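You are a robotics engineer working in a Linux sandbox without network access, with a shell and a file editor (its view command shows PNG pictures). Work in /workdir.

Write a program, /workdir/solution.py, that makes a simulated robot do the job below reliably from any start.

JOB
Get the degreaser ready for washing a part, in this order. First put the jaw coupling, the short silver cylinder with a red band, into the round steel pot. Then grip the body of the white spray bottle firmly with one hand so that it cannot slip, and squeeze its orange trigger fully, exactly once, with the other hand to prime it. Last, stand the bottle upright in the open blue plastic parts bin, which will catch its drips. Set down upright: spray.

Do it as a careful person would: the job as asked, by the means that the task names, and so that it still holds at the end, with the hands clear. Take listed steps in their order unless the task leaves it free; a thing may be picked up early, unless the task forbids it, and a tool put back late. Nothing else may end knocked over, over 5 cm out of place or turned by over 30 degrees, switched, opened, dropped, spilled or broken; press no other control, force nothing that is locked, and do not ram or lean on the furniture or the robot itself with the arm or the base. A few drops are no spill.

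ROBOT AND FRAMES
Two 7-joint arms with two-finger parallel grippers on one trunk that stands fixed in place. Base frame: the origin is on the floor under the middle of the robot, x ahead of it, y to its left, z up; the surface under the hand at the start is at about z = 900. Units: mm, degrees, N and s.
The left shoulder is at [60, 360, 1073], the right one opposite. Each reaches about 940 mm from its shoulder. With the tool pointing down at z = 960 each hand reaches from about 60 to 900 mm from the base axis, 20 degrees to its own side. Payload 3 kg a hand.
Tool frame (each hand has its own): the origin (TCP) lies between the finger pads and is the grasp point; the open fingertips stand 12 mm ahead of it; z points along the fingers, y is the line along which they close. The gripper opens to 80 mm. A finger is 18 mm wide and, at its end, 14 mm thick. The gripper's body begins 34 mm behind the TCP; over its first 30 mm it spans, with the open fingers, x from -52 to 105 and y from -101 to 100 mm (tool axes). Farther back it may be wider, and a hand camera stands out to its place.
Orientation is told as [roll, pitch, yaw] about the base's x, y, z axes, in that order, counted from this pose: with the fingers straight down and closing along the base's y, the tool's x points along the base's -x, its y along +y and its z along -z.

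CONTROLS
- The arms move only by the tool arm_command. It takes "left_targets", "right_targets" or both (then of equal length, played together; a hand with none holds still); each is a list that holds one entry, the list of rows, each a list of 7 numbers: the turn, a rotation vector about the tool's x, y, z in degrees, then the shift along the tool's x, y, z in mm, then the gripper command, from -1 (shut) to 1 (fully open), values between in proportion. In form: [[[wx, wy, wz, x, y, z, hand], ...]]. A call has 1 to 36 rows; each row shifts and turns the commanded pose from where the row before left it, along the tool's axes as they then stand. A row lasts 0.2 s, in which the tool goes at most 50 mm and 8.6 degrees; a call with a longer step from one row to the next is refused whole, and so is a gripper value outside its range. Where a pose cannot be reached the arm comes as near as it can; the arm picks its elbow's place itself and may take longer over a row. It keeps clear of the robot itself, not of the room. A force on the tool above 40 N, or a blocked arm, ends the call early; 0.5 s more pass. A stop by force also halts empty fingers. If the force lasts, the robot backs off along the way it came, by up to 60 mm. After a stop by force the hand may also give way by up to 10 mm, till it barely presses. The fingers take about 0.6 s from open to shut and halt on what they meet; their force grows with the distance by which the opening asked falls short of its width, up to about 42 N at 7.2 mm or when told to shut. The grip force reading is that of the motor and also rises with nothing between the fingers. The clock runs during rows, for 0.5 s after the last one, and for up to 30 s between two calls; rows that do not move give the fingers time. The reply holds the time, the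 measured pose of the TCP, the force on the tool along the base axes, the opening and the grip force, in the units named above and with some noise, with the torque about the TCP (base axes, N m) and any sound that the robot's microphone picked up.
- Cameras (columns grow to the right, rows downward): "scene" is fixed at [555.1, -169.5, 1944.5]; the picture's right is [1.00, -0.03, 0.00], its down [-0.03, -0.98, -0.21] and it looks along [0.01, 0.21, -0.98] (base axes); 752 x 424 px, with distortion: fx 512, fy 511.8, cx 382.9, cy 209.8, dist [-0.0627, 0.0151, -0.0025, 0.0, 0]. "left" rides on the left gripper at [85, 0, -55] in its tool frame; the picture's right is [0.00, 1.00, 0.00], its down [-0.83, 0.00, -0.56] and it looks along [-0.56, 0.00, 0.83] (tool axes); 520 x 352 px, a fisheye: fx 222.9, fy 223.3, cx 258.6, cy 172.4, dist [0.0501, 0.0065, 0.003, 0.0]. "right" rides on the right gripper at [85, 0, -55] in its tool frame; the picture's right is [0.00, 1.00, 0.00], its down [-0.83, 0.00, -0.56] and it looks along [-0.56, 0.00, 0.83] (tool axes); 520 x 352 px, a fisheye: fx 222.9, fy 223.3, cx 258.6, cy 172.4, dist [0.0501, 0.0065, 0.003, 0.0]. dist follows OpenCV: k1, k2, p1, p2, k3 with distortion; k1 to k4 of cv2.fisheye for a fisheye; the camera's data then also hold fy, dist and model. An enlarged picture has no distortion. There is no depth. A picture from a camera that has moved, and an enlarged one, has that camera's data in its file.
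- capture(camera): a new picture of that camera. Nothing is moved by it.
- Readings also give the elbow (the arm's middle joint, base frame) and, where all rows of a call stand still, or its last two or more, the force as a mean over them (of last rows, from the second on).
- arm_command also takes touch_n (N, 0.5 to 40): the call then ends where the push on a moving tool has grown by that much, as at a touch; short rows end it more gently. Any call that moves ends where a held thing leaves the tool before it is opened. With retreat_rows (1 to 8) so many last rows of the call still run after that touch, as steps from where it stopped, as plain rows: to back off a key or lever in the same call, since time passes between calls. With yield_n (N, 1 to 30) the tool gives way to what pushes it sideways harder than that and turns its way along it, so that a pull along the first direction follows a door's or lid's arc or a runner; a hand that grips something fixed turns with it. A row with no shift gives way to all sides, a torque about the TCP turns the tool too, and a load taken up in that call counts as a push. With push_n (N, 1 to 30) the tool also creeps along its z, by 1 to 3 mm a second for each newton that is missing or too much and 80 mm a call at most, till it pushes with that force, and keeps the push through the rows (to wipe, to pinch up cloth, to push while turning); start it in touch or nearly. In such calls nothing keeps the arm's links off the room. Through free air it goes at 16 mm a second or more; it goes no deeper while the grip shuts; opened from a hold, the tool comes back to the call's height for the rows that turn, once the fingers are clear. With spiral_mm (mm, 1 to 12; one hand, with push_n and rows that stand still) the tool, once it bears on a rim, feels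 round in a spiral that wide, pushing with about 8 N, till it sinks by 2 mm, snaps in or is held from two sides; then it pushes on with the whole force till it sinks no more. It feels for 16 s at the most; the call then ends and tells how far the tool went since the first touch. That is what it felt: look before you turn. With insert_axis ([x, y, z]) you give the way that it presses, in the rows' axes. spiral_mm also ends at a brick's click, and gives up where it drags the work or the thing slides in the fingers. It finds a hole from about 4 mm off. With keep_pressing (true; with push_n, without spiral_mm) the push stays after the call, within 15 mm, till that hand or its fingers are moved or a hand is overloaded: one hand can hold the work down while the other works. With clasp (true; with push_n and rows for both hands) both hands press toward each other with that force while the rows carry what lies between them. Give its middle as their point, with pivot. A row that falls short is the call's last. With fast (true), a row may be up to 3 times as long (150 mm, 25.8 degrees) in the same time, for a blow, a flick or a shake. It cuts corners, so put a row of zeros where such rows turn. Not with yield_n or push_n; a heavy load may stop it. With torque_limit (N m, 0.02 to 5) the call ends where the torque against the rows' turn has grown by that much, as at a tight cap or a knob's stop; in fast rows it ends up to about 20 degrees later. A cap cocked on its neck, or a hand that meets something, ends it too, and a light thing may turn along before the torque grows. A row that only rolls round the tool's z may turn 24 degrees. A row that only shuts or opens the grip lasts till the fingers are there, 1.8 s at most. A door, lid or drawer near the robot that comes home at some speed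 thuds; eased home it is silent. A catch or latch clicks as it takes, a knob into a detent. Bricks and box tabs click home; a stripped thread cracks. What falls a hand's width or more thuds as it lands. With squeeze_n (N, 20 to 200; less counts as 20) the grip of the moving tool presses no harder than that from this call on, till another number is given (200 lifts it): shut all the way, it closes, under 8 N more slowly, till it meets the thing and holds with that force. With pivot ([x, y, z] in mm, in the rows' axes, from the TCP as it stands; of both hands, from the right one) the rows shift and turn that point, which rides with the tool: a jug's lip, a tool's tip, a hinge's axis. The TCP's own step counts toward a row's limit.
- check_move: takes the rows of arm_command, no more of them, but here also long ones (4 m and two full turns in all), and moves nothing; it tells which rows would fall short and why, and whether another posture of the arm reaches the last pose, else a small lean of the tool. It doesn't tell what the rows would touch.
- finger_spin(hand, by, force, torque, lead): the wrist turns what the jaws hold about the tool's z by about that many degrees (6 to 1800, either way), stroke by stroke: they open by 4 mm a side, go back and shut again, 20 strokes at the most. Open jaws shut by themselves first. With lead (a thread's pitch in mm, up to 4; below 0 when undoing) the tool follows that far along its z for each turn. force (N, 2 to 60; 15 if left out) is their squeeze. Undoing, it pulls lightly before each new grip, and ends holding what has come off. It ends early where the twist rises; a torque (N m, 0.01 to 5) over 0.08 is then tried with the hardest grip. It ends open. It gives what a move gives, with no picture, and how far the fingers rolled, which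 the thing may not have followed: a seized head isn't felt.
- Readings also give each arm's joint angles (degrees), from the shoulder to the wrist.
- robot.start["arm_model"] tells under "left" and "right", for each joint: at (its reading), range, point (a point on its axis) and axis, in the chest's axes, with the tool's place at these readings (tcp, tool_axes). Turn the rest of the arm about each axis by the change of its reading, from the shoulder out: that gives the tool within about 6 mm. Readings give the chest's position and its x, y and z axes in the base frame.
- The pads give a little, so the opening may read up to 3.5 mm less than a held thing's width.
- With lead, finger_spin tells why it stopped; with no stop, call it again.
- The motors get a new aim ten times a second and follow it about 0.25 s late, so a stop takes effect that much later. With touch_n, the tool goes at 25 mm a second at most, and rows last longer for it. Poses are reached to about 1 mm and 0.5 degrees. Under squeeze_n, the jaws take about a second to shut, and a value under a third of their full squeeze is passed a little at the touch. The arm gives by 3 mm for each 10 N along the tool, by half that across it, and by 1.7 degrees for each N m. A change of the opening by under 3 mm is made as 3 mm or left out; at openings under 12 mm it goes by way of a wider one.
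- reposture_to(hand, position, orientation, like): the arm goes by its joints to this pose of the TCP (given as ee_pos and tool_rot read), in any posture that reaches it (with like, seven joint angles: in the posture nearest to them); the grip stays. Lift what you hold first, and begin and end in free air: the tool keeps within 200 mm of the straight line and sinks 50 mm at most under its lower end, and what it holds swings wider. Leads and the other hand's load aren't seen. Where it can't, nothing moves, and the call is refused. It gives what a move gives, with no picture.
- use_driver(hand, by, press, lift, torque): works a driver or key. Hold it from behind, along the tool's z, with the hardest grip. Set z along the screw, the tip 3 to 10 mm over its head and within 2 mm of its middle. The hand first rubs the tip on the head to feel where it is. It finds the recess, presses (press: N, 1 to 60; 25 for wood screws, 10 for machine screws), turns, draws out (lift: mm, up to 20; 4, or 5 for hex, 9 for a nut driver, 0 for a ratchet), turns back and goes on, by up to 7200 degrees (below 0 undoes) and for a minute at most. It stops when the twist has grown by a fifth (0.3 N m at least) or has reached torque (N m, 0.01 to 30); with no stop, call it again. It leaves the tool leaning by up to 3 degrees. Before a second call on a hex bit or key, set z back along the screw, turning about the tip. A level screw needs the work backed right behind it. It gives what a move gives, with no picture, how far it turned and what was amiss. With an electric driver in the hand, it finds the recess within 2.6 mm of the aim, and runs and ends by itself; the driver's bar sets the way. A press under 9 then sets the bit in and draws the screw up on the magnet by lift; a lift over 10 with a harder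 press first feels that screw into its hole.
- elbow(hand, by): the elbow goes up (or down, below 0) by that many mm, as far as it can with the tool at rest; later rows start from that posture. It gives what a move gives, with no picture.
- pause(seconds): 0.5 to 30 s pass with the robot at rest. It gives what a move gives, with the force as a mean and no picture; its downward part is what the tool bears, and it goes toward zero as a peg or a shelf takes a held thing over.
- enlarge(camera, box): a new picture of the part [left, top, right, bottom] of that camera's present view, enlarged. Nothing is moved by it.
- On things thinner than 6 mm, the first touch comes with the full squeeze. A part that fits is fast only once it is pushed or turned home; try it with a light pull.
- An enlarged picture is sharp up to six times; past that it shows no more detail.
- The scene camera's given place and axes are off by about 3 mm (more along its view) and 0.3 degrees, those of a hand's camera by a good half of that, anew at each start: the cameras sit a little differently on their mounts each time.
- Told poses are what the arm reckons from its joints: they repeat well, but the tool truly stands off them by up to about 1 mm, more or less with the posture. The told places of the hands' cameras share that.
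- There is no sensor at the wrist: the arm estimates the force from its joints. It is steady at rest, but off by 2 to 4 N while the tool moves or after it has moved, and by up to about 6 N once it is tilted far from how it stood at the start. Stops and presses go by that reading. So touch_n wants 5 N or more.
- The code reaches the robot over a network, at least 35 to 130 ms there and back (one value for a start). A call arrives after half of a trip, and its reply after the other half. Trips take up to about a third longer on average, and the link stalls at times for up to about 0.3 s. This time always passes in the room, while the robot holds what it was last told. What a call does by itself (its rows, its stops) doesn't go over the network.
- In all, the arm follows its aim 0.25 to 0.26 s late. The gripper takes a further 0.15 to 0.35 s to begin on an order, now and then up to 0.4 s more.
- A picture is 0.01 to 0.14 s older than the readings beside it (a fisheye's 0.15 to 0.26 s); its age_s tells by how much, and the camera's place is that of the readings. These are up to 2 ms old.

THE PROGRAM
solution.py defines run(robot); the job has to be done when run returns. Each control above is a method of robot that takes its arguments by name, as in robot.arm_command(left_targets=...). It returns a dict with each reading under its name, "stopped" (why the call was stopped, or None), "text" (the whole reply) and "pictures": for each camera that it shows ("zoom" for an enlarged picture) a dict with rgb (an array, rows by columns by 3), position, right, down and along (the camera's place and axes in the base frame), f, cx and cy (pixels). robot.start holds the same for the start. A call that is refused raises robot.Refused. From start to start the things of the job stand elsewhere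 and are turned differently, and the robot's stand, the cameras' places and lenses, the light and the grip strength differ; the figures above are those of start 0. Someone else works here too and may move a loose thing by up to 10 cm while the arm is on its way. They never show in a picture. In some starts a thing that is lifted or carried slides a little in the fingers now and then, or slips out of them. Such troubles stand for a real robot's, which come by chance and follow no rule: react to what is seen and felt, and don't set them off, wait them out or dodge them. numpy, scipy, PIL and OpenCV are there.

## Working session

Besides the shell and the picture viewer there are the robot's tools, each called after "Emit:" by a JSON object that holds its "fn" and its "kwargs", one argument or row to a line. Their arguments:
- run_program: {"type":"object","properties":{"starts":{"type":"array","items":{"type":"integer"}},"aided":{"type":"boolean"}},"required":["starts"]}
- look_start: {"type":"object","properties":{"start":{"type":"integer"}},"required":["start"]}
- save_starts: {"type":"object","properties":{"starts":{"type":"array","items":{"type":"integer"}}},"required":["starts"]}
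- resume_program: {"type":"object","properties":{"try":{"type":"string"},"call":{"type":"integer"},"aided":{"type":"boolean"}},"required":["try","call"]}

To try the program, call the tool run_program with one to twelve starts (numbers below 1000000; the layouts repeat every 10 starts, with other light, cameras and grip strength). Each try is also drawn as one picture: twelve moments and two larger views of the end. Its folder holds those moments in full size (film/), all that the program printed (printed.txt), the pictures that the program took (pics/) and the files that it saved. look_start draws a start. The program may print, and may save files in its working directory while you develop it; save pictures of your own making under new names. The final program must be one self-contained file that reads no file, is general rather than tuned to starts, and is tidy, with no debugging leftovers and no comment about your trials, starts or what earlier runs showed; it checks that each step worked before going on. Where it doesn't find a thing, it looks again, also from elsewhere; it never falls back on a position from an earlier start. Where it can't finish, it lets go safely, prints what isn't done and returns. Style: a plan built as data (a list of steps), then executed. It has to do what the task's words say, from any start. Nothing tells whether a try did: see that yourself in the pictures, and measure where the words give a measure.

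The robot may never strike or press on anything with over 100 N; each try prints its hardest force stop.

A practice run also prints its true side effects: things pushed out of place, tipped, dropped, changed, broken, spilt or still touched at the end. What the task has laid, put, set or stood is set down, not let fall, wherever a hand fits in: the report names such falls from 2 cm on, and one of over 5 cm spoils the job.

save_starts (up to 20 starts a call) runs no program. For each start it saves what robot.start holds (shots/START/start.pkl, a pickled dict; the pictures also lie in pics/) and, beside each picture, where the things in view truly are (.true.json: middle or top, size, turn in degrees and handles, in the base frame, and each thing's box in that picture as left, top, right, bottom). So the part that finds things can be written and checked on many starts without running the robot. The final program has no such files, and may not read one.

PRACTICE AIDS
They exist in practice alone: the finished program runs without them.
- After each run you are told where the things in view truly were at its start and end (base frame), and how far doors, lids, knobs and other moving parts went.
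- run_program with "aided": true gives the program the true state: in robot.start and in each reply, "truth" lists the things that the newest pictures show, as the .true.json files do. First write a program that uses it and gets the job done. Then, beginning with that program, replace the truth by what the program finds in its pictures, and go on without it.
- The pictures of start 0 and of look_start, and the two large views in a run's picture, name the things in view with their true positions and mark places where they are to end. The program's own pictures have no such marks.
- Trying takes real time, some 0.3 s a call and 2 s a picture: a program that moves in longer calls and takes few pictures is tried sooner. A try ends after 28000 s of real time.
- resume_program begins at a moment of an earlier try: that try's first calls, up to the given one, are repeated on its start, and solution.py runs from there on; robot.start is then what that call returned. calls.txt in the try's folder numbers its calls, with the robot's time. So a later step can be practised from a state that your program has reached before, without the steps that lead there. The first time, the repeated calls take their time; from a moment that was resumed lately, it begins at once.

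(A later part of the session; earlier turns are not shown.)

Emit:
{"fn": "run_program", "kwargs": {
  "starts": [1,8],
  "aided": true
}}

```text
start 1: the program ran to its end; ended at 296 s after 198 calls; force stops 0; side effects: none; picture: runs/009_start1/film.png
truly, at the start (base frame, mm): jaw coupling middle [690.0, -462.0, 928.0], turned 85.0 degrees; oil pot middle [616.0, -112.0, 940.0], turned -19.0 degrees; degreaser spray middle [796.0, -220.0, 1035.0], turned 179.0 degrees; degreaser spray trigger middle [833.0, -221.0, 1125.0], turned to -0.0 degrees (shut 0.0, open 20.0); blue parts bin top [626.0, 244.0, 904.0], turned 126.0 degrees; blue parts bin middle [626.0, 244.0, 945.0], turned 126.0 degrees; housing blank middle [350.0, 50.0, 915.0], turned -86.0 degrees; housing blank middle [350.0, 170.0, 915.0], turned -93.0 degrees; belt pulley middle [600.0, -456.0, 915.0], turned -93.0 degrees; housing blank middle [350.0, -70.0, 915.0], turned -79.0 degrees; sponge middle [370.0, -270.0, 916.0]; bow shackle middle [470.0, -556.0, 910.0], turned -86.0 degrees
truly, at the end (base frame, mm): jaw coupling middle [619.0, -112.0, 934.0], turned 135.0 degrees; oil pot middle [616.0, -112.0, 940.0], turned -19.0 degrees; degreaser spray middle [627.0, 253.0, 1039.0], turned -165.0 degrees; degreaser spray trigger middle [662.0, 263.0, 1129.0], turned to -0.0 degrees (shut 0.0, open 20.0); bow shackle middle [350.0, -556.0, 910.0], turned -93.0 degrees; sponge middle [370.0, -270.0, 916.0]; bow shackle middle [470.0, -556.0, 910.0], turned -86.0 degrees
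truly, parts that move: degreaser spray trigger turns from 0 (shut) to 20 (open) degrees: -0 at the start, -0 to 20 on the way, -0 at the end
Done: put the jaw coupling into the pot
Done: hold the bottle and squeeze its trigger once
Done: stand the bottle in the bin

start 8: the program ran to its end; ended at 430 s after 299 calls; force stops 0; side effects: none; picture: runs/009_start8/film.png
truly, at the start (base frame, mm): jaw coupling middle [649.0, 133.0, 928.0], turned -96.0 degrees; oil pot middle [611.0, 271.0, 940.0], turned -123.0 degrees; degreaser spray middle [756.0, 94.0, 1035.0], turned -146.0 degrees; degreaser spray trigger middle [787.0, 115.0, 1125.0], turned to -0.0 degrees (shut 0.0, open 20.0); blue parts bin top [874.0, 326.0, 904.0], turned -112.0 degrees; belt pulley middle [700.0, -166.0, 915.0], turned -93.0 degrees; sponge middle [470.0, -170.0, 916.0]; housing blank middle [450.0, 30.0, 915.0], turned -79.0 degrees; housing blank middle [450.0, 270.0, 915.0], turned -93.0 degrees; bow shackle middle [570.0, -456.0, 910.0], turned -86.0 degrees; housing blank middle [450.0, 150.0, 915.0], turned -86.0 degrees
truly, at the end (base frame, mm): jaw coupling middle [599.0, 276.0, 934.0], turned -104.0 degrees; oil pot middle [606.0, 274.0, 940.0], turned -123.0 degrees; degreaser spray middle [880.0, 320.0, 1039.0], turned -167.0 degrees; degreaser spray trigger middle [916.0, 328.0, 1129.0], turned to -0.0 degrees (shut 0.0, open 20.0); blue parts bin top [874.0, 326.0, 904.0], turned -112.0 degrees; bow shackle middle [450.0, -456.0, 910.0], turned -93.0 degrees; housing blank middle [450.0, 270.0, 915.0], turned -93.0 degrees
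truly, parts that move: degreaser spray trigger turns from 0 (shut) to 20 (open) degrees: -0 at the start, -0 to 20 on the way, -0 at the end; main bench screw drawer slides from 0 (shut) to 400 (open) mm: 0 at the start, 0 to 0 on the way, 0 at the end
Setback: the coupling is no longer where it was
Done: put the jaw coupling into the pot
Done: hold the bottle and squeeze its trigger once
Done: stand the bottle in the bin
```

```bash
cd /workdir; grep -v ' move ' runs/009_start8/log.txt | sed 's/\.0//g; s/ tilt 0//' | cut -c1-150; grep ' move ' runs/009_start[18]/log.txt | awk '{for(i=1;i<=NF;i++) if($i=="dq") printf "%s/%s ", $(i-1), $(i+1)}'
```

```text
[ 10    10] survey coupling [646, 129, 900, 0] err [-3.1, -4, 0, 0]
[ 10    10] survey pot [609, 268, 900, 0] err [-2.1, -3.3, -0, 0]
[ 10    10] survey bottle [751, 91, 900, 34] err [-2.4, -1, 0, -0.4]
[ 10    10] survey bin [874, 325, 900, 157] err [0.1, -1.2, 0, -1]
[ 10    10]   cpu 4.8 joints [[-4, -52, -6, 129, -5, 103, -9], [6, -53, -11, 129, -9, 104, -2]]
[ 10    10] CARRY coupling left (0, 53, 0, 75) [646, 129, 900, -30] -> [609, 268, 906, -15] pot
[ 16    23] track left coupling True [649, 135, 900, 0] err [-0.5, 1.6, 0, 0] tcp z 1066.2
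[ 19    26] track left coupling True [650, 135, 900, 0] err [1.1, 1.7, 0, 0] tcp z 1001.1
[ 20    30] feel left left 0.6 z 955.4 w 79.9 [-1.1, -2.1, 0.5]
[ 22    32] track left coupling True [655, 133, 900, 0] err [5.7, 0.3, 0, 0] tcp z 955.6
[ 24    35] shut left 38 30.7
[ 30    47] track left pot True [609, 272, 900, 0] err [-2.5, 1.3, -0, 0] tcp z 1067.1
[ 33    49] track left pot True [609, 272, 900, 0] err [-2.4, 1.4, -0, 0] tcp z 1045.1
[ 35    54] feel left left 49.7 z 1014.6 w 38 [-1.9, -1.7, -5.7]
[ 40    57] changes False [('pot', 'err [1.6, -0.6, -0, 0]')]
[ 46    66] track left pot True [604, 274, 900, 0] err [-2.8, 1, -0, 0] tcp z 1067.6
[ 49    68] track left pot True [604, 274, 900, 0] err [-2.7, 1.1, -0, 0] tcp z 1045.6
[ 51    72] feel left left 68.3 z 1033.2 w 38 [-0.7, -2.5, -1.9]
[ 56    74] changes False [('pot', 'err [-2.7, 1.1, -0, 0]')]
[ 61    83] track left pot True [604, 274, 900, 0] err [-3.1, 1.2, -0, 0] tcp z 1066.5
[ 64    85] track left pot True [605, 274, 900, 0] err [-2.5, 1.3, -0, 0] tcp z 1045.2
[ 66    88] feel left left 68.2 z 1033.1 w 38 [0.8, -2, -1.8]
[ 71    91] changes False [('pot', 'err [-2.5, 1.3, -0, 0]')]
[ 77   108] feel left left 9 z 956.9 w 38 [-2.6, -1.5, -1.1]
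[ 81   114] track left coupling True [643, 142, 900, 0] err [-0, 1.5, 0, 0] tcp z 1066.4
[ 90   121] survey coupling [640, 137, 900, 0] err [-2.9, -2.8, 0, 0]
[ 90   121] survey pot [603, 270, 900, 0] err [-3.8, -3.1, 0, 0]
[ 90   121] survey bottle [751, 91, 900, 33] err [-2.4, -1, 0, -1.1]
[ 90   121] survey bin [873, 326, 900, 158] err [-0.7, -0.5, 0, -0]
[ 90   121]   cpu 5 joints [[-4, -52, -6, 129, -5, 102, -9], [6, -53, -11, 129, -9, 104, -2]]
[ 90   121] CARRY coupling left (0, 53, 0, 75) [640, 137, 900, -30] -> [603, 270, 906, -15] pot
[ 97   136] track left coupling True [641, 142, 900, 0] err [-1.8, 2.3, 0, 0] tcp z 1066.5
[100   139] track left coupling False [641, 142, 900, 0] err [-33.8, -37.7, 0, 0] tcp z 1000.9
[100   139] PRINT Setback: the coupling is no longer where it was
[105   142] changes True [('coupling', 'err [-0.9, 2.1, 0, 0]'), ('pot', 'err [-3.8, -3.1, 0, 0] tilt 0'), ('bottle', 'err [-2.4, -1, 0, -1.1] tilt 0'
[114   152] survey coupling [671, 177, 900, 0] err [-4.3, -3.3, 0, 0]
[114   152] survey pot [604, 270, 900, 0] err [-3.3, -3.1, 0, 0]
[114   152] survey bottle [751, 91, 900, 33] err [-2.4, -1, 0, -1.1]
[114   152] survey bin [874, 325, 900, 157] err [0.1, -1.2, 0, -0.9]
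[114   152]   cpu 5 joints [[-4, -52, -6, 129, -5, 103, -9], [6, -53, -11, 129, -9, 104, -2]]
[114   152] CARRY coupling left (0, 53, 0, 90) [671, 177, 900, -15] -> [604, 270, 906, -15] pot
[120   165] track left coupling True [674, 182, 900, 0] err [-0.7, 1.8, 0, 0] tcp z 1065.4
[123   168] track left coupling True [676, 181, 900, 0] err [1.4, 1.4, 0, 0] tcp z 1001.4
[124   172] feel left left 0.8 z 956.4 w 79.9 [-1.9, -1.5, 0.9]
[126   173] track left coupling True [679, 178, 900, 0] err [4, -1.5, 0, 0] tcp z 956.5
[128   177] shut left 38 31.7
[134   188] track left pot True [604, 274, 900, 0] err [-2.7, 1, 0, 0] tcp z 1065.8
[137   191] track left pot True [604, 274, 900, 0] err [-2.6, 1.1, 0, 0] tcp z 1046.1
[139   198] feel left left 0.4 z 965 w 38 [-1.2, -1.6, -5]
[141   199] track left pot True [606, 274, 900, 0] err [0, 0.7, 0, 0] tcp z 965
[145   205] track left coupling True [598, 278, 906, 0] err [-0.7, 1.6, 0, 0] tcp z 1074.6
[147   206] track left pot True [605, 274, 900, 0] err [-0.9, 0.3, 0, 0] tcp z 1074.6
[156   213] survey pot [602, 271, 900, 0] err [-3.9, -3.5, 0, 0]
[156   213] survey bottle [751, 91, 900, 33] err [-2.4, -1, 0, -1.1]
[156   213] survey bin [873, 326, 900, 158] err [-1.4, 0.5, -0, 0.3]
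[156   213]   cpu 4.8 joints [[-4, -52, -6, 129, -5, 102, -9], [6, -53, -11, 129, -9, 104, -2]]
[156   213] PRINT Done: put the jaw coupling into the pot
[156   213] CARRY bottle left (0, 190, -75, 20) [751, 91, 900, 33] -> [615, -60, 900, 0] None
[162   231] track left bottle True [754, 94, 900, 37] err [0.6, 1.7, 0, 2.6] tcp z 1121.4
[165   234] track left bottle True [753, 95, 900, 35] err [-0.6, 2.9, 0, 1.1] tcp z 1109.4
[168   236] track left bottle True [752, 95, 900, 34] err [-1.2, 2.9, 0, -0.2] tcp z 1099.6
[171   239] track left bottle True [752, 95, 900, 35] err [-1.4, 2.9, 0, 1.1] tcp z 1090.7
[172   242] feel left left 0.9 z 1084 w 57.8 [1, -1.3, 1.2]
[174   242] track left bottle True [751, 96, 900, 34] err [-2.1, 4.1, 0, -0.4] tcp z 1084.1
[178   249] shut left 30.4 30.9
[181   256] feel left left 8.7 z 1091.7 w 30.4 [2.7, 0, -2.1]
[185   262] track left bottle True [616, -67, 900, 3] err [-0.1, -0.7, 0, 3.3] tcp z 1129
[195   270] survey pot [602, 270, 900, 0] err [-4.1, -3.6, 0, 0]
[195   270] survey bottle [616, -71, 900, 0] err [-0.5, -5, 0, 0.1]
[195   270] survey bin [873, 325, 900, 157] err [-0.6, -0.9, -0, -0.9]
[195   270]   cpu 5.4 joints [[-9, -51, -4, 129, -3, 103, -12], [6, -53, -11, 129, -9, 104, -2]]
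[195   270] PRIME holder left (-27, 98, 0, 30) squeeze (15.5, 205.5, 90, 15)
[202   289] track left bottle True [613, -65, 900, -0] err [-2.7, 0.5, 0, -0.2] tcp z 1054.6
[205   292] track left bottle True [614, -65, 900, 1] err [-1.7, 0.5, 0, 0.8] tcp z 1038
[208   294] track left bottle True [614, -65, 900, 1] err [-2.4, 1, 0, 0.8] tcp z 1022.1
[211   296] track left bottle True [613, -65, 900, 1] err [-3.2, 1, 0, 0.8] tcp z 1008.9
[212   299] feel left left 0.8 z 999.7 w 79.9 [-0.7, -0.5, -1.1]
[214   300] track left bottle True [613, -65, 900, 0] err [-3.5, 1, 0, 0.4] tcp z 999.8
[216   303] shut left 53.1 31.2
[221   312] track right bottle True [616, -65, 900, -2] err [-0.2, 1.4, 0, -1.5] tcp z 1134.2
[224   314] track right bottle True [616, -66, 900, -1] err [-0.5, 0, 0, 0] tcp z 1126.4
[227   317] track right bottle True [616, -66, 900, -1] err [-0.5, 0.3, 0, 0.2] tcp z 1117.7
[230   319] track right bottle True [616, -66, 900, 0] err [-0.5, -0.3, 0, 1.1] tcp z 1111.5
[231   322] feel right left 0.5 z 1106.5 w 79.9 [-2.1, 2, -3.1]
[233   323] track right bottle True [616, -67, 900, -0] err [-0.5, -0.7, 0, 0.8] tcp z 1106.6
[236   327] heard: click
[236   327] shut right 51.2 31
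[254   352] survey pot [603, 271, 900, 0] err [-3.1, -3.4, 0, 0]
[254   352] survey bottle [615, -70, 900, -1] err [-0.5, -5, -0, 0]
[254   352] survey bin [874, 325, 900, 157] err [0.2, -1.2, -0, -0.6]
[254   352]   cpu 5.5 joints [[-8, -52, -4, 129, -4, 103, -11], [6, -53, -11, 129, -9, 104, -3]]
[254   352] PRINT Done: hold the bottle and squeeze its trigger once
[254   352] CARRY bottle left (0, 190, -75, 20) [615, -70, 900, -1] -> [874, 325, 904, 373] bin
[261   372] track left bottle True [616, -64, 900, 3] err [-0.4, 1, -0, 4.1] tcp z 1121.5
[264   374] track left bottle True [616, -64, 900, 0] err [-0.4, 1.3, -0, 1.2] tcp z 1109.7
[267   377] track left bottle True [616, -62, 900, -0] err [-0.1, 2.8, -0, 0.8] tcp z 1099.4
[270   379] track left bottle True [615, -62, 900, 1] err [-0.8, 2.7, -0, 1.8] tcp z 1091.2
[271   382] feel left left 0.5 z 1083.6 w 58.1 [1.7, 0.6, 0.7]
[273   383] track left bottle True [615, -62, 900, 0] err [-0.8, 3.4, -0, 1.2] tcp z 1083.9
[277   389] shut left 30.4 31.3
[283   400] changes False [('bin', 'err [0.2, -1.2, -0, -0.6]')]
[285   410] feel left left 8.1 z 1095 w 30.4 [1.4, 0.6, -2.8]
[289   416] track left bottle True [877, 321, 904, 17] err [-0.3, 1.2, -0, 3.6] tcp z 1132.1
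[299   425] survey pot [602, 270, 900, 0] err [-4, -3.5, 0, 0]
[299   425] survey bottle [884, 318, 900, 12] err [7, -1.5, -4, -1]
[299   425] survey bin [873, 326, 900, 157] err [-0.6, 0.2, -0, -1]
[299   425]   cpu 5.3 joints [[3, -53, -9, 129, -8, 103, -4], [6, -53, -11, 129, -9, 104, -3]]
[299   425] PRINT Done: stand the bottle in the bin
0.9/0.0 1.3/0.0 0.3/0.0 1.4/0.0 0.5/0.0 1.5/0.0 0.9/0.0 1.2/1.0 0.6/0.0 0.5/0.0 2.0/2.0 0.8/0.0 0.5/0.0 1.5/2.0 0.6/2.0 1.2/1.0 1.5/1.0 0.8/1.0 0.6/2.0 1.3/1.0 0.3/0.0 0.7/0.0 0.4/1.0 0.8/1.0 1.4/1.0 0.7/0.0 0.6/1.0 0.8/3.0 1.2/1.0 0.5/1.0 0.9/1.0 2.1/0.0 0.5/1.0 0.6/1.0 0.5/0.0 1.4/0.0 0.6/0.0 1.1/0.0 0.9/5.0 0.8/0.0 2.3/1.0 1.2/1.0 1.4/1.0 1.9/1.0 1.4/0.0 0.1/0.0 0.5/0.0 1.3/0.0 1.2/0.0 1.0/0.0 0.7/0.0 1.1/0.0 1.2/0.0 1.2/1.0 0.8/0.0 1.5/0.0 1.1/0.0 0.6/0.0 0.5/0.0 0.9/0.0 1.0/0.0 1.0/1.0 0.9/1.0 0.9/0.0 1.8/1.0 0.8/0.0 0.7/0.0 1.5/1.0 0.7/0.0 0.5/0.0 0.6/0.0 1.7/0.0 1.5/0.0 2.4/0.0 0.8/0.0 0.2/0.0 0.9/0.0 0.7/0.0 1.2/0.0 0.9/0.0 1.6/1.0 0.6/0.0 0.8/0.0 1.1/1.0 0.7/5.0 1.7/2.0 0.6/1.0 1.1/1.0 1.3/0.0 0.5/0.0 0.6/0.0 1.6/1.0 1.1/0.0 0.6/1.0 0.8/2.0 0.6/1.0 0.6/1.0 1.0/0.0 1.4/1.0 0.7/0.0 1.2/0.0 0.6/1.0 0.8/0.0 1.1/1.0 0.6/0.0 0.8/0.0 1.1/2.0 0.8/2.0 1.2/1.0 0.6/2.0 1.0/2.0 1.3/0.0 0.5/1.0 
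```

```bash
cd /workdir; ls; wc -l src/*.py; cat src/00_head.py src/10_vision.py
```

```text
__pycache__
build.sh
dev
lst.py
pics
runs
shots
solution.py
src
start0
   73 src/00_head.py
  374 src/10_vision.py
  232 src/20_arm.py
  106 src/30_hand.py
  133 src/40_planner.py
  288 src/50_job.py
   92 src/60_plan.py
 1298 total
"""Get the degreaser ready for washing a part.

The jaw coupling goes into the steel pot; one hand grips the spray bottle's body while the other
squeezes its trigger once; then the bottle is stood in the blue bin.

Units are mm, degrees and N, in the robot's base frame.
A hand pose is (x, y, z, heading, tilt): the fingers point along `heading`, `tilt` below level,
close along a level line, and the hand's camera hangs on the lower side.
A thing's place is (x, y, z of its foot, yaw); the bottle's yaw is the way its nozzle points.
"""
from collections import namedtuple

import cv2
import numpy as np
from scipy.spatial.transform import Rotation

# --------------------------------------------------------------------------------------------
# The bench and the things on it
# --------------------------------------------------------------------------------------------

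TABLE_Z = 900.0
BENCH_X, BENCH_Y = (300.0, 1060.0), (-720.0, 560.0)  # the part of the bench that is searched

COUPLING_RADIUS, COUPLING_HEIGHT = 26.0, 56.0
POT_RADIUS, POT_HEIGHT = 48.5, 80.0
BIN_HALF_LENGTH, BIN_HALF_WIDTH, BIN_HEIGHT = 100.0, 70.0, 90.0
POT_FLOOR, BIN_FLOOR = 6.0, 4.0  # above the bench


def unit(angle):
    """Level unit vectors at the given angles."""
    a = np.radians(angle)
    return np.stack([np.cos(a), np.sin(a), np.zeros_like(a)], -1)


def wrap(angle):
    return (angle + 180.0) % 360.0 - 180.0


def apart(a, b):
    """Level distance between places."""
    return np.linalg.norm(np.asarray(a)[..., :2] - np.asarray(b)[..., :2], axis=-1)


def placed(points, place):
    """Points given in a thing's own frame, in the base frame."""
    return points @ np.array([unit(place[3]), unit(place[3] + 90.0), [0, 0, 1]]) + place[:3]


def tool_axes(heading, tilt):
    """The tool's x, y and z axes as matrix columns."""
    t = np.radians(tilt)[..., None]
    ahead, up = unit(heading), np.array([0.0, 0.0, 1.0])
    return np.stack([-ahead * np.sin(t) - up * np.cos(t), unit(heading + 90.0),
                     ahead * np.cos(t) - up * np.sin(t)], -1)


def poses(xyz, heading, tilt):
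    """Hand poses from positions and angles that broadcast against each other."""
    xyz = np.asarray(xyz, float)
    return np.stack(np.broadcast_arrays(xyz[..., 0], xyz[..., 1], xyz[..., 2], heading, tilt), -1)


def raised(pose, by):
    return pose + np.array([0.0, 0.0, by, 0.0, 0.0])


def backed(pose, by):
    """The pose drawn back along its fingers, or straight up where these point steeply down."""
    tilt = np.where(pose[..., 4] > 60.0, 90.0, pose[..., 4])
    return poses(pose[..., :3] - by * tool_axes(pose[..., 3], tilt)[..., 2], pose[..., 3], pose[..., 4])


# --------------------------------------------------------------------------------------------
# Seeing
# --------------------------------------------------------------------------------------------

FAINT, SURE = 0.28, 0.5  # scores of a match that is worth following, and of one that counts as found
MOVED_AT_MOST = 130.0  # how far round its last place a thing is looked for first


def ramp(value, zero, one):
    return np.clip((value - zero) / (one - zero), 0.0, 1.0)


def plane_grid(x_range, y_range, z, step):
    """Points of a level plane, as an array of rows (y) by columns (x) by 3."""
    x, y = np.meshgrid(np.arange(*x_range, step), np.arange(*y_range, step))
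    return np.stack([x, y, np.full_like(x, z, dtype=float)], -1)


class View:
    """A picture with its camera. Colours are judged against the colour of the bench's wood."""

    def __init__(self, picture, wood=None):
        self.picture = picture
        self.position = np.asarray(picture["position"], float)
        self.axes = np.array([picture["right"], picture["down"], picture["along"]], float)
        self.rgb = picture["rgb"].astype(np.float32) + 4.0
        self.wood = self._wood_colour() if wood is None else wood

    def _wood_colour(self):
        rgb = self.colours(plane_grid(BENCH_X, BENCH_Y, TABLE_Z, 10.0)).reshape(-1, 3)
        red, green, blue = rgb.T
        woody = ((red > 1.05 * green) & (red < 1.5 * green) & (green > 1.12 * blue)
                 & (green < 1.7 * blue) & (red > 45))
        return np.median(rgb[woody], 0) if woody.sum() > 50 else np.array([140.0, 114.0, 85.0])

    def project(self, points):
        """Pixel columns and rows of points; what lies behind the camera lands outside."""
        pic = self.picture
        x, y, z = np.moveaxis((points - self.position) @ self.axes.T, -1, 0)
        k = pic.get("dist")
        if pic.get("model") == "fisheye":
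            r = np.hypot(x, y) + 1e-9
            t = np.arctan2(r, z)
            bent = t * np.polyval([k[3], k[2], k[1], k[0], 1.0], t * t) / r
            u, v, seen = x * bent, y * bent, t < 1.1
        else:
            u, v = x / np.maximum(z, 1.0), y / np.maximum(z, 1.0)
            r2 = u * u + v * v
            seen = (z > 1.0) & (r2 < 4.0)
            if k is not None:
                gain = np.polyval([k[4], k[1], k[0], 1.0], r2)
                u, v = (u * gain + 2 * k[2] * u * v + k[3] * (r2 + 2 * u * u),
                        v * gain + 2 * k[3] * u * v + k[2] * (r2 + 2 * v * v))
        pixels = np.stack([pic["cx"] + pic["f"] * u, pic["cy"] + pic.get("fy", pic["f"]) * v], -1)
        return np.where(seen[..., None], pixels, -100.0)

    def shows(self, points):
        """Which of the points fall inside the picture."""
        pixels = self.project(points)
        return ((pixels >= 0) & (pixels < self.rgb.shape[1::-1])).all(-1)

    def colours(self, grid):
        """The picture's colour at each point of a grid; zero where it isn't in the picture."""
        pixels = self.project(grid).astype(np.float32)
        return cv2.remap(self.rgb, pixels, None, cv2.INTER_LINEAR, borderValue=0)

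    def tones(self, grid):
        """How much each point of a grid looks like each colour (0 to 1), and its log brightness."""
        rgb = self.colours(grid)
        seen = (rgb.min(-1) > 3.0).astype(np.float32)
        red, green, blue = np.moveaxis(np.log(np.maximum(rgb, 1.0) / self.wood), -1, 0)
        warmth = red - blue
        redness = red - green - 0.7 * (green - blue)
        plain = seen * ramp(abs(redness), 0.3, 0.15)
        grey = plain * ramp(warmth, -0.14, -0.36) * ramp(warmth, -1.1, -0.85)
        tones = {
            "seen": seen,
            "light": green * seen,
            "wood": seen * ramp(abs(warmth), 0.28, 0.16) * ramp(abs(redness), 0.14, 0.08)
                    * ramp(green, -1.3, -1.0),
            "grey": grey,
            "white": grey * ramp(green, -0.6, -0.2),
            "orange": seen * ramp(warmth, 0.15, 0.5) * ramp(redness, 0.9, 0.6)
                      * ramp(redness, -0.35, -0.2),
            "red": seen * ramp(redness, 0.35, 0.7) * ramp(warmth, -0.1, 0.2),
            "blue": seen * ramp(green - blue, -0.76, -0.92) * ramp(warmth, -1.0, -1.3),
        }
        tones["label"] = np.minimum(tones["grey"] + tones["orange"] + tones["red"], 1.0)
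        return {name: tone.astype(np.float32) for name, tone in tones.items()}


def ring_mean(image, step, inner, outer):
    """The mean of a level map over a ring round each of its cells."""
    reach = int(outer / step) + 1
    r = np.hypot(*np.mgrid[-reach:reach + 1, -reach:reach + 1]) * step
    kernel = ramp(r, outer + step / 2, outer - step / 2)
    if inner > 0:
        kernel *= ramp(r, inner - step / 2, inner + step / 2)
    return cv2.filter2D(image, -1, kernel / kernel.sum(), borderType=cv2.BORDER_CONSTANT)


def peaks(score, grid, count, spacing):
    """The best few points of a score map, each with its score."""
    score, found = score.copy(), []
    for _ in range(count):
        best = np.unravel_index(np.argmax(score), score.shape)
        found.append((float(score[best]), grid[best]))
        score[apart(grid, grid[best]) < spacing] = -1.0
    return found


def search_grid(near, radius, z, step):
    """A level grid round a place, or over the whole bench."""
    if near is None:
        return plane_grid(BENCH_X, BENCH_Y, z, step)
    return plane_grid((near[0] - radius, near[0] + radius), (near[1] - radius, near[1] + radius),
                      z, step)


class RoundThing:
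    """A thing that is found by the rings that its round top shows."""

    def __init__(self, radius, height, likeness):
        self.radius, self.height, self.likeness = radius, height, likeness
        self.outline = np.array([[*(radius * unit(a))[:2], z]
                                 for a in range(0, 360, 30) for z in (0, height)])

    def find(self, view, near=None, radius=0.0, step=2.0):
        """The best match in the view as (score, place)."""
        foot = TABLE_Z if near is None else near[2]
        grid = search_grid(near, radius + 1.4 * self.radius, foot + self.height, step)
        tones = view.tones(grid)
        score = self.likeness(lambda tone, inner, outer: ring_mean(tones[tone], step, inner, outer))
        if near is not None:
            score[apart(grid, near) > radius] = 0.0
        best, point = peaks(score, grid, 1, step)[0]
        return best, np.array([point[0], point[1], foot, 0.0])

    def confirm(self, view, place):
        """The best match near a place, as (score, place)."""
        return self.find(view, place, 22.0, 1.5)

    def measure(self, view, place):
        """The best match close to a place, finely, as (score, place)."""
        return self.find(view, place, 14.0, 0.5)


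def coupling_likeness(ring):
    """A bright disc with a dark bore, and the red band beside or under it."""
    bore = np.tanh(ring("light", 8.5, 12) - ring("light", 3, 7.5))
    edge = np.maximum(ring("light", 21, 24.5) - ring("light", 25.5, 29), 0.0)
    return ring("white", 10, 23) * np.maximum(bore, 0.0) ** 0.5 * (0.5 + 0.5 * np.tanh(3 * edge))


def pot_likeness(ring):
    """A grey disc with a thin bright rim."""
    edge = np.maximum(ring("grey", 43, 48) - ring("grey", 49.5, 55), 0.0)
    rim = ring("light", 46.2, 48.2) - (ring("light", 42.5, 45.2) + ring("light", 49.2, 52)) / 2
    return ring("grey", 0, 43) ** 2 * edge ** 0.5 * (0.3 + 0.7 * np.tanh(5 * np.maximum(rim, 0.0)))


def climb(merit, place, steps, halvings):
    """Move a place uphill in ever smaller steps; a step of 0 holds that number."""
    moves = [move for move in np.diag(np.array(steps, float)) if move.any()]
    moves += [a + sign * b for i, a in enumerate(moves) for b in moves[:i] for sign in (1, -1)]
    place, best = np.array(place, float), merit(place)
    for level in range(halvings):
        for _ in range(8):
            before = best
            for move in moves:
                for trial in (place + move / 2 ** level, place - move / 2 ** level):
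                    value = merit(trial)
                    if value > best:
                        place, best = trial, value
            if best == before:
                break
    place[3] = wrap(place[3])
    return place


class SolidThing:
    """A thing that is found by laying the outlines of its convex parts over the picture."""

    def __init__(self, parts, hint, judged_by):
        self.parts = [(tone, np.array(points, float)) for tone, points in parts]
        self.outline = np.vstack([points for _, points in self.parts])
        self.splits = np.cumsum([len(points) for _, points in self.parts])[:-1]
        self.tones = sorted({tone for tone, _ in parts})
        self.hint, self.judged_by = hint, judged_by

    def find(self, view, near=None, radius=0.0):
        """The best match in the view, turned any way, as (score, place)."""
        foot = TABLE_Z if near is None else near[2]
        grid = search_grid(near, radius + 70.0, foot, 4.0)
        hint = self.hint(lambda tone, z, inner, outer:
                         ring_mean(view.tones(grid + [0, 0, z])[tone], 4.0, inner, outer))
        if near is not None:
            hint[apart(grid, near) > radius] = 0.0
        matches = [(0.0, np.array([0.0, 0.0, foot, 0.0]))]
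        for score, point in peaks(hint, grid, 3, 70.0):
            if score > 0.05:
                overlay = Overlay(self, view, np.append(point, 0.0), 100)
                turned = sorted((np.append(point, yaw) for yaw in range(-180, 180, 15)),
                                key=overlay.gain, reverse=True)
                place = max((climb(overlay.gain, start, (12, 12, 0, 10), 2) for start in turned[:5]),
                            key=overlay.gain)
                matches.append(self.confirm(view, place, turns=(0, 180)))
        return max(matches, key=lambda match: match[0])

    def confirm(self, view, place, turns=(0,)):
        """The best match of the colours near a place, as (score, place)."""
        overlay = Overlay(self, view, place, 300)
        place = max((climb(overlay.gain, place + [0, 0, 0, turn], (6, 6, 0, 6), 4) for turn in turns),
                    key=overlay.gain)
        return overlay.agreement(place), place

    def measure(self, view, place):
        """The best match of the edges near a place, as (score, place)."""
        overlay = Overlay(self, view, place, 400)
        for blur in (3.0, 1.2):
            overlay.find_edges(blur)
            place = climb(overlay.edge_fit, place, (blur, blur, 0, blur), 3)
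        return overlay.edge_fit(place), place


class Overlay:
    """A distortion-free cut of a view round a thing, on which the thing's model is drawn."""

    WEIGHTS = {"orange": 3.0, "white": 1.0, "label": 0.5, "blue": 1.0}

    def __init__(self, thing, view, place, size):
        self.thing, self.eye, self.size = thing, view.position, size
        outline = placed(thing.outline, place)
        shown = view.shows(outline)
        rays = (outline[shown] if shown.sum() > 3 else outline) - self.eye
        rays /= np.linalg.norm(rays, axis=1, keepdims=True)
        along = rays.max(0) + rays.min(0)
        along /= np.linalg.norm(along)
        right = view.axes[0] - along * (view.axes[0] @ along)
        right /= np.linalg.norm(right)
        self.axes = np.array([right, np.cross(along, right), along])
        local = rays @ self.axes.T
        self.f = size / 2 / min(1.3 * abs(local[:, :2] / local[:, 2:]).max(), 1.5)
        cut = self.eye + plane_grid((-size / 2, size / 2), (-size / 2, size / 2), self.f, 1.0) @ self.axes
        self.rgb, tones = view.colours(cut), view.tones(cut)
        self.seen = tones["seen"]
        self.maps = {tone: cv2.GaussianBlur(tones[tone], (0, 0), 1.1) for tone in thing.tones}
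        against = tones["wood"] + 0.4 * (1 - tones["wood"]) if "blue" in thing.tones else 1.0
        self.gains = {tone: self.WEIGHTS[tone] * (share - against * (1 - share)) * self.seen
                      for tone, share in self.maps.items()}
        self.slopes = None

    def masks(self, place):
        """Where each of the thing's colours shows if it stands at the place."""
        thing = self.thing
        local = (placed(thing.outline, place) - self.eye) @ self.axes.T
        pixels = 16 * (self.f * local[:, :2] / np.maximum(local[:, 2:], 1.0) + self.size / 2)
        pixels = np.split(pixels.round().astype(np.int32), thing.splits)
        eye = (self.eye - place[:3]) @ np.array([unit(place[3]), unit(place[3] + 90), [0, 0, 1]]).T
        depth = [np.linalg.norm(eye - np.clip(eye, p.min(0), p.max(0))) for _, p in thing.parts]
        drawn = np.zeros((self.size, self.size), np.uint8)
        for i in np.argsort(depth)[::-1]:
            number = 1 + thing.tones.index(thing.parts[i][0])
            cv2.fillConvexPoly(drawn, cv2.convexHull(pixels[i]), number, shift=4)
        return {tone: (drawn == 1 + i).view(np.uint8) for i, tone in enumerate(thing.tones)}

    def gain(self, place):
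        return sum(cv2.mean(self.gains[tone], mask)[0] * cv2.countNonZero(mask)
                   for tone, mask in self.masks(place).items())

    def agreement(self, place):
        """The share of the telling parts that shows their colour; 0 if most are out of view."""
        masks = self.masks(place)
        shares = []
        for tone in self.thing.judged_by:
            seen = cv2.mean(self.seen, masks[tone])[0]
            shares.append(cv2.mean(self.maps[tone], masks[tone])[0] / seen if seen > 0.5 else 0.0)
        return min(shares)

    def find_edges(self, blur):
        smooth = cv2.GaussianBlur(np.log(self.rgb + 15.0), (0, 0), blur)
        inside = cv2.erode(self.seen, np.ones((int(5 * blur),) * 2), borderValue=0)
        self.slopes = np.stack(np.gradient(smooth, axis=(1, 0)), -1) * blur, inside

    def edge_fit(self, place):
        """How much of the model's outline runs along edges of the picture (0 to 1)."""
        masks = self.masks(place)
        shapes = [sum(masks.values())] + ([masks["orange"]] if "orange" in masks else [])
        lines = [line[:, 0] for shape in shapes
                 for line in cv2.findContours(shape, cv2.RETR_LIST, cv2.CHAIN_APPROX_NONE)[0]]
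        if not lines:
            return 0.0
        columns, rows = np.vstack(lines).T
        normals = np.vstack([np.roll(line, 3, 0) - np.roll(line, -3, 0) for line in lines])
        normals = normals[:, ::-1] * [1, -1] / (np.linalg.norm(normals, axis=1)[:, None] + 1e-6)
        slopes, inside = (image[rows, columns] for image in self.slopes)
        across = np.linalg.norm(np.einsum("pcd,pd->pc", slopes, normals), axis=1)
        along = np.linalg.norm(np.einsum("pcd,pd->pc", slopes, normals[:, ::-1] * [1, -1]), axis=1)
        strength = np.maximum(across - along, 0.0)
        return float((inside * strength / (strength + 0.12)).sum() / (inside.sum() + 50.0))


def lofted(*sections):
    """Points on level sections (z, half length, half width, squareness)."""
    c, s = unit(np.arange(0.0, 360.0, 15.0))[:, :2].T
    return np.vstack([np.column_stack([a * np.sign(c) * abs(c) ** (2 / n),
                                       b * np.sign(s) * abs(s) ** (2 / n), np.full(len(c), z)])
                      for z, a, b, n in sections])


def slab(half_width, *profile):
    """Points of a side profile (u, z) drawn out to both sides."""
    return [(u, v, z) for u, z in profile for v in (-half_width, half_width)]


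BOTTLE_PARTS = [
    ("label", lofted((0, 48, 26, 2.8), (6, 52, 29, 2.8), (95, 52, 29, 2.8))),
    ("white", lofted((95, 52, 29, 2.8), (108, 50, 27.5, 2.7), (120, 45, 24.5, 2.6),
                     (132, 39, 21.3, 2.5))),
    ("white", lofted((132, 39, 21.3, 2.5), (160, 25, 19.5, 2.2), (181, 14.5, 14.3, 2))),
    ("white", lofted((181, 14, 14, 2), (209, 14, 14, 2))),
    ("orange", lofted((209, 16.5, 16.5, 2), (227, 16.5, 16.5, 2))),
    ("orange", lofted((227, 11, 11, 2), (239, 11, 11, 2))),
    ("white", slab(11.5, (-35, 239), (10, 239), (41, 246), (43.5, 249), (43.5, 268), (41, 270),
                   (-19, 267), (-27, 264), (-33, 256))),
    ("white", slab(11.5, (-35, 246), (-39.5, 231), (-33, 225.5), (-17, 238))),
    ("orange", slab(8, (44, 251.5), (57.5, 251.5), (57.5, 267), (44, 267))),
    ("orange", slab(6.5, (31, 244), (40, 246), (47, 221), (39, 221))),
    ("orange", slab(6.5, (39, 221), (47, 221), (44.5, 201), (38.5, 201))),
]
BIN_PARTS = [("blue", slab(BIN_HALF_WIDTH, (-BIN_HALF_LENGTH, 0), (-BIN_HALF_LENGTH, BIN_HEIGHT),
                           (60, BIN_HEIGHT), (BIN_HALF_LENGTH, 42), (BIN_HALF_LENGTH, 0)))]


def bottle_hint(ring):
    """White at the head and the shoulder, with orange near the collar."""
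    return (ring("white", 262, 0, 10) * ring("white", 130, 0, 18)
            * ramp(ring("orange", 235, 0, 60), 0.0, 0.04) * (1.1 - ring("white", 262, 35, 60)))


def bin_hint(ring):
    return ring("blue", 45, 0, 100)


THINGS = {
    "coupling": RoundThing(COUPLING_RADIUS, COUPLING_HEIGHT, coupling_likeness),
    "pot": RoundThing(POT_RADIUS, POT_HEIGHT, pot_likeness),
    "bottle": SolidThing(BOTTLE_PARTS, bottle_hint, ("orange", "white")),
    "bin": SolidThing(BIN_PARTS, bin_hint, ("blue",)),
}


def identify(name, views, near=None):
    """The place of a thing on which the views agree best, with each view's match; or None."""
    thing, best, most = THINGS[name], None, SURE
    for finder in views:
        score, guess = thing.find(finder, near, MOVED_AT_MOST)
        if score > FAINT:
            matches = [(view, *thing.confirm(view, guess)) for view in views]
            matches = [match for match in matches if match[1] > FAINT and apart(match[2], guess) < 30]
            support = sum(score for _, score, _ in matches)
            if support > most:
                best, most = matches, support
    return best


def mean_place(matches):
    """The mean of the places that the views gave, the sure and the near ones counting most."""
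    places = np.array([place for _, _, place in matches])
    places[:, 3] = places[0, 3] + wrap(places[:, 3] - places[0, 3])
    weights = [(score / np.linalg.norm(view.position - place[:3])) ** 2 for view, score, place in matches]
    return np.average(places, 0, weights)
```

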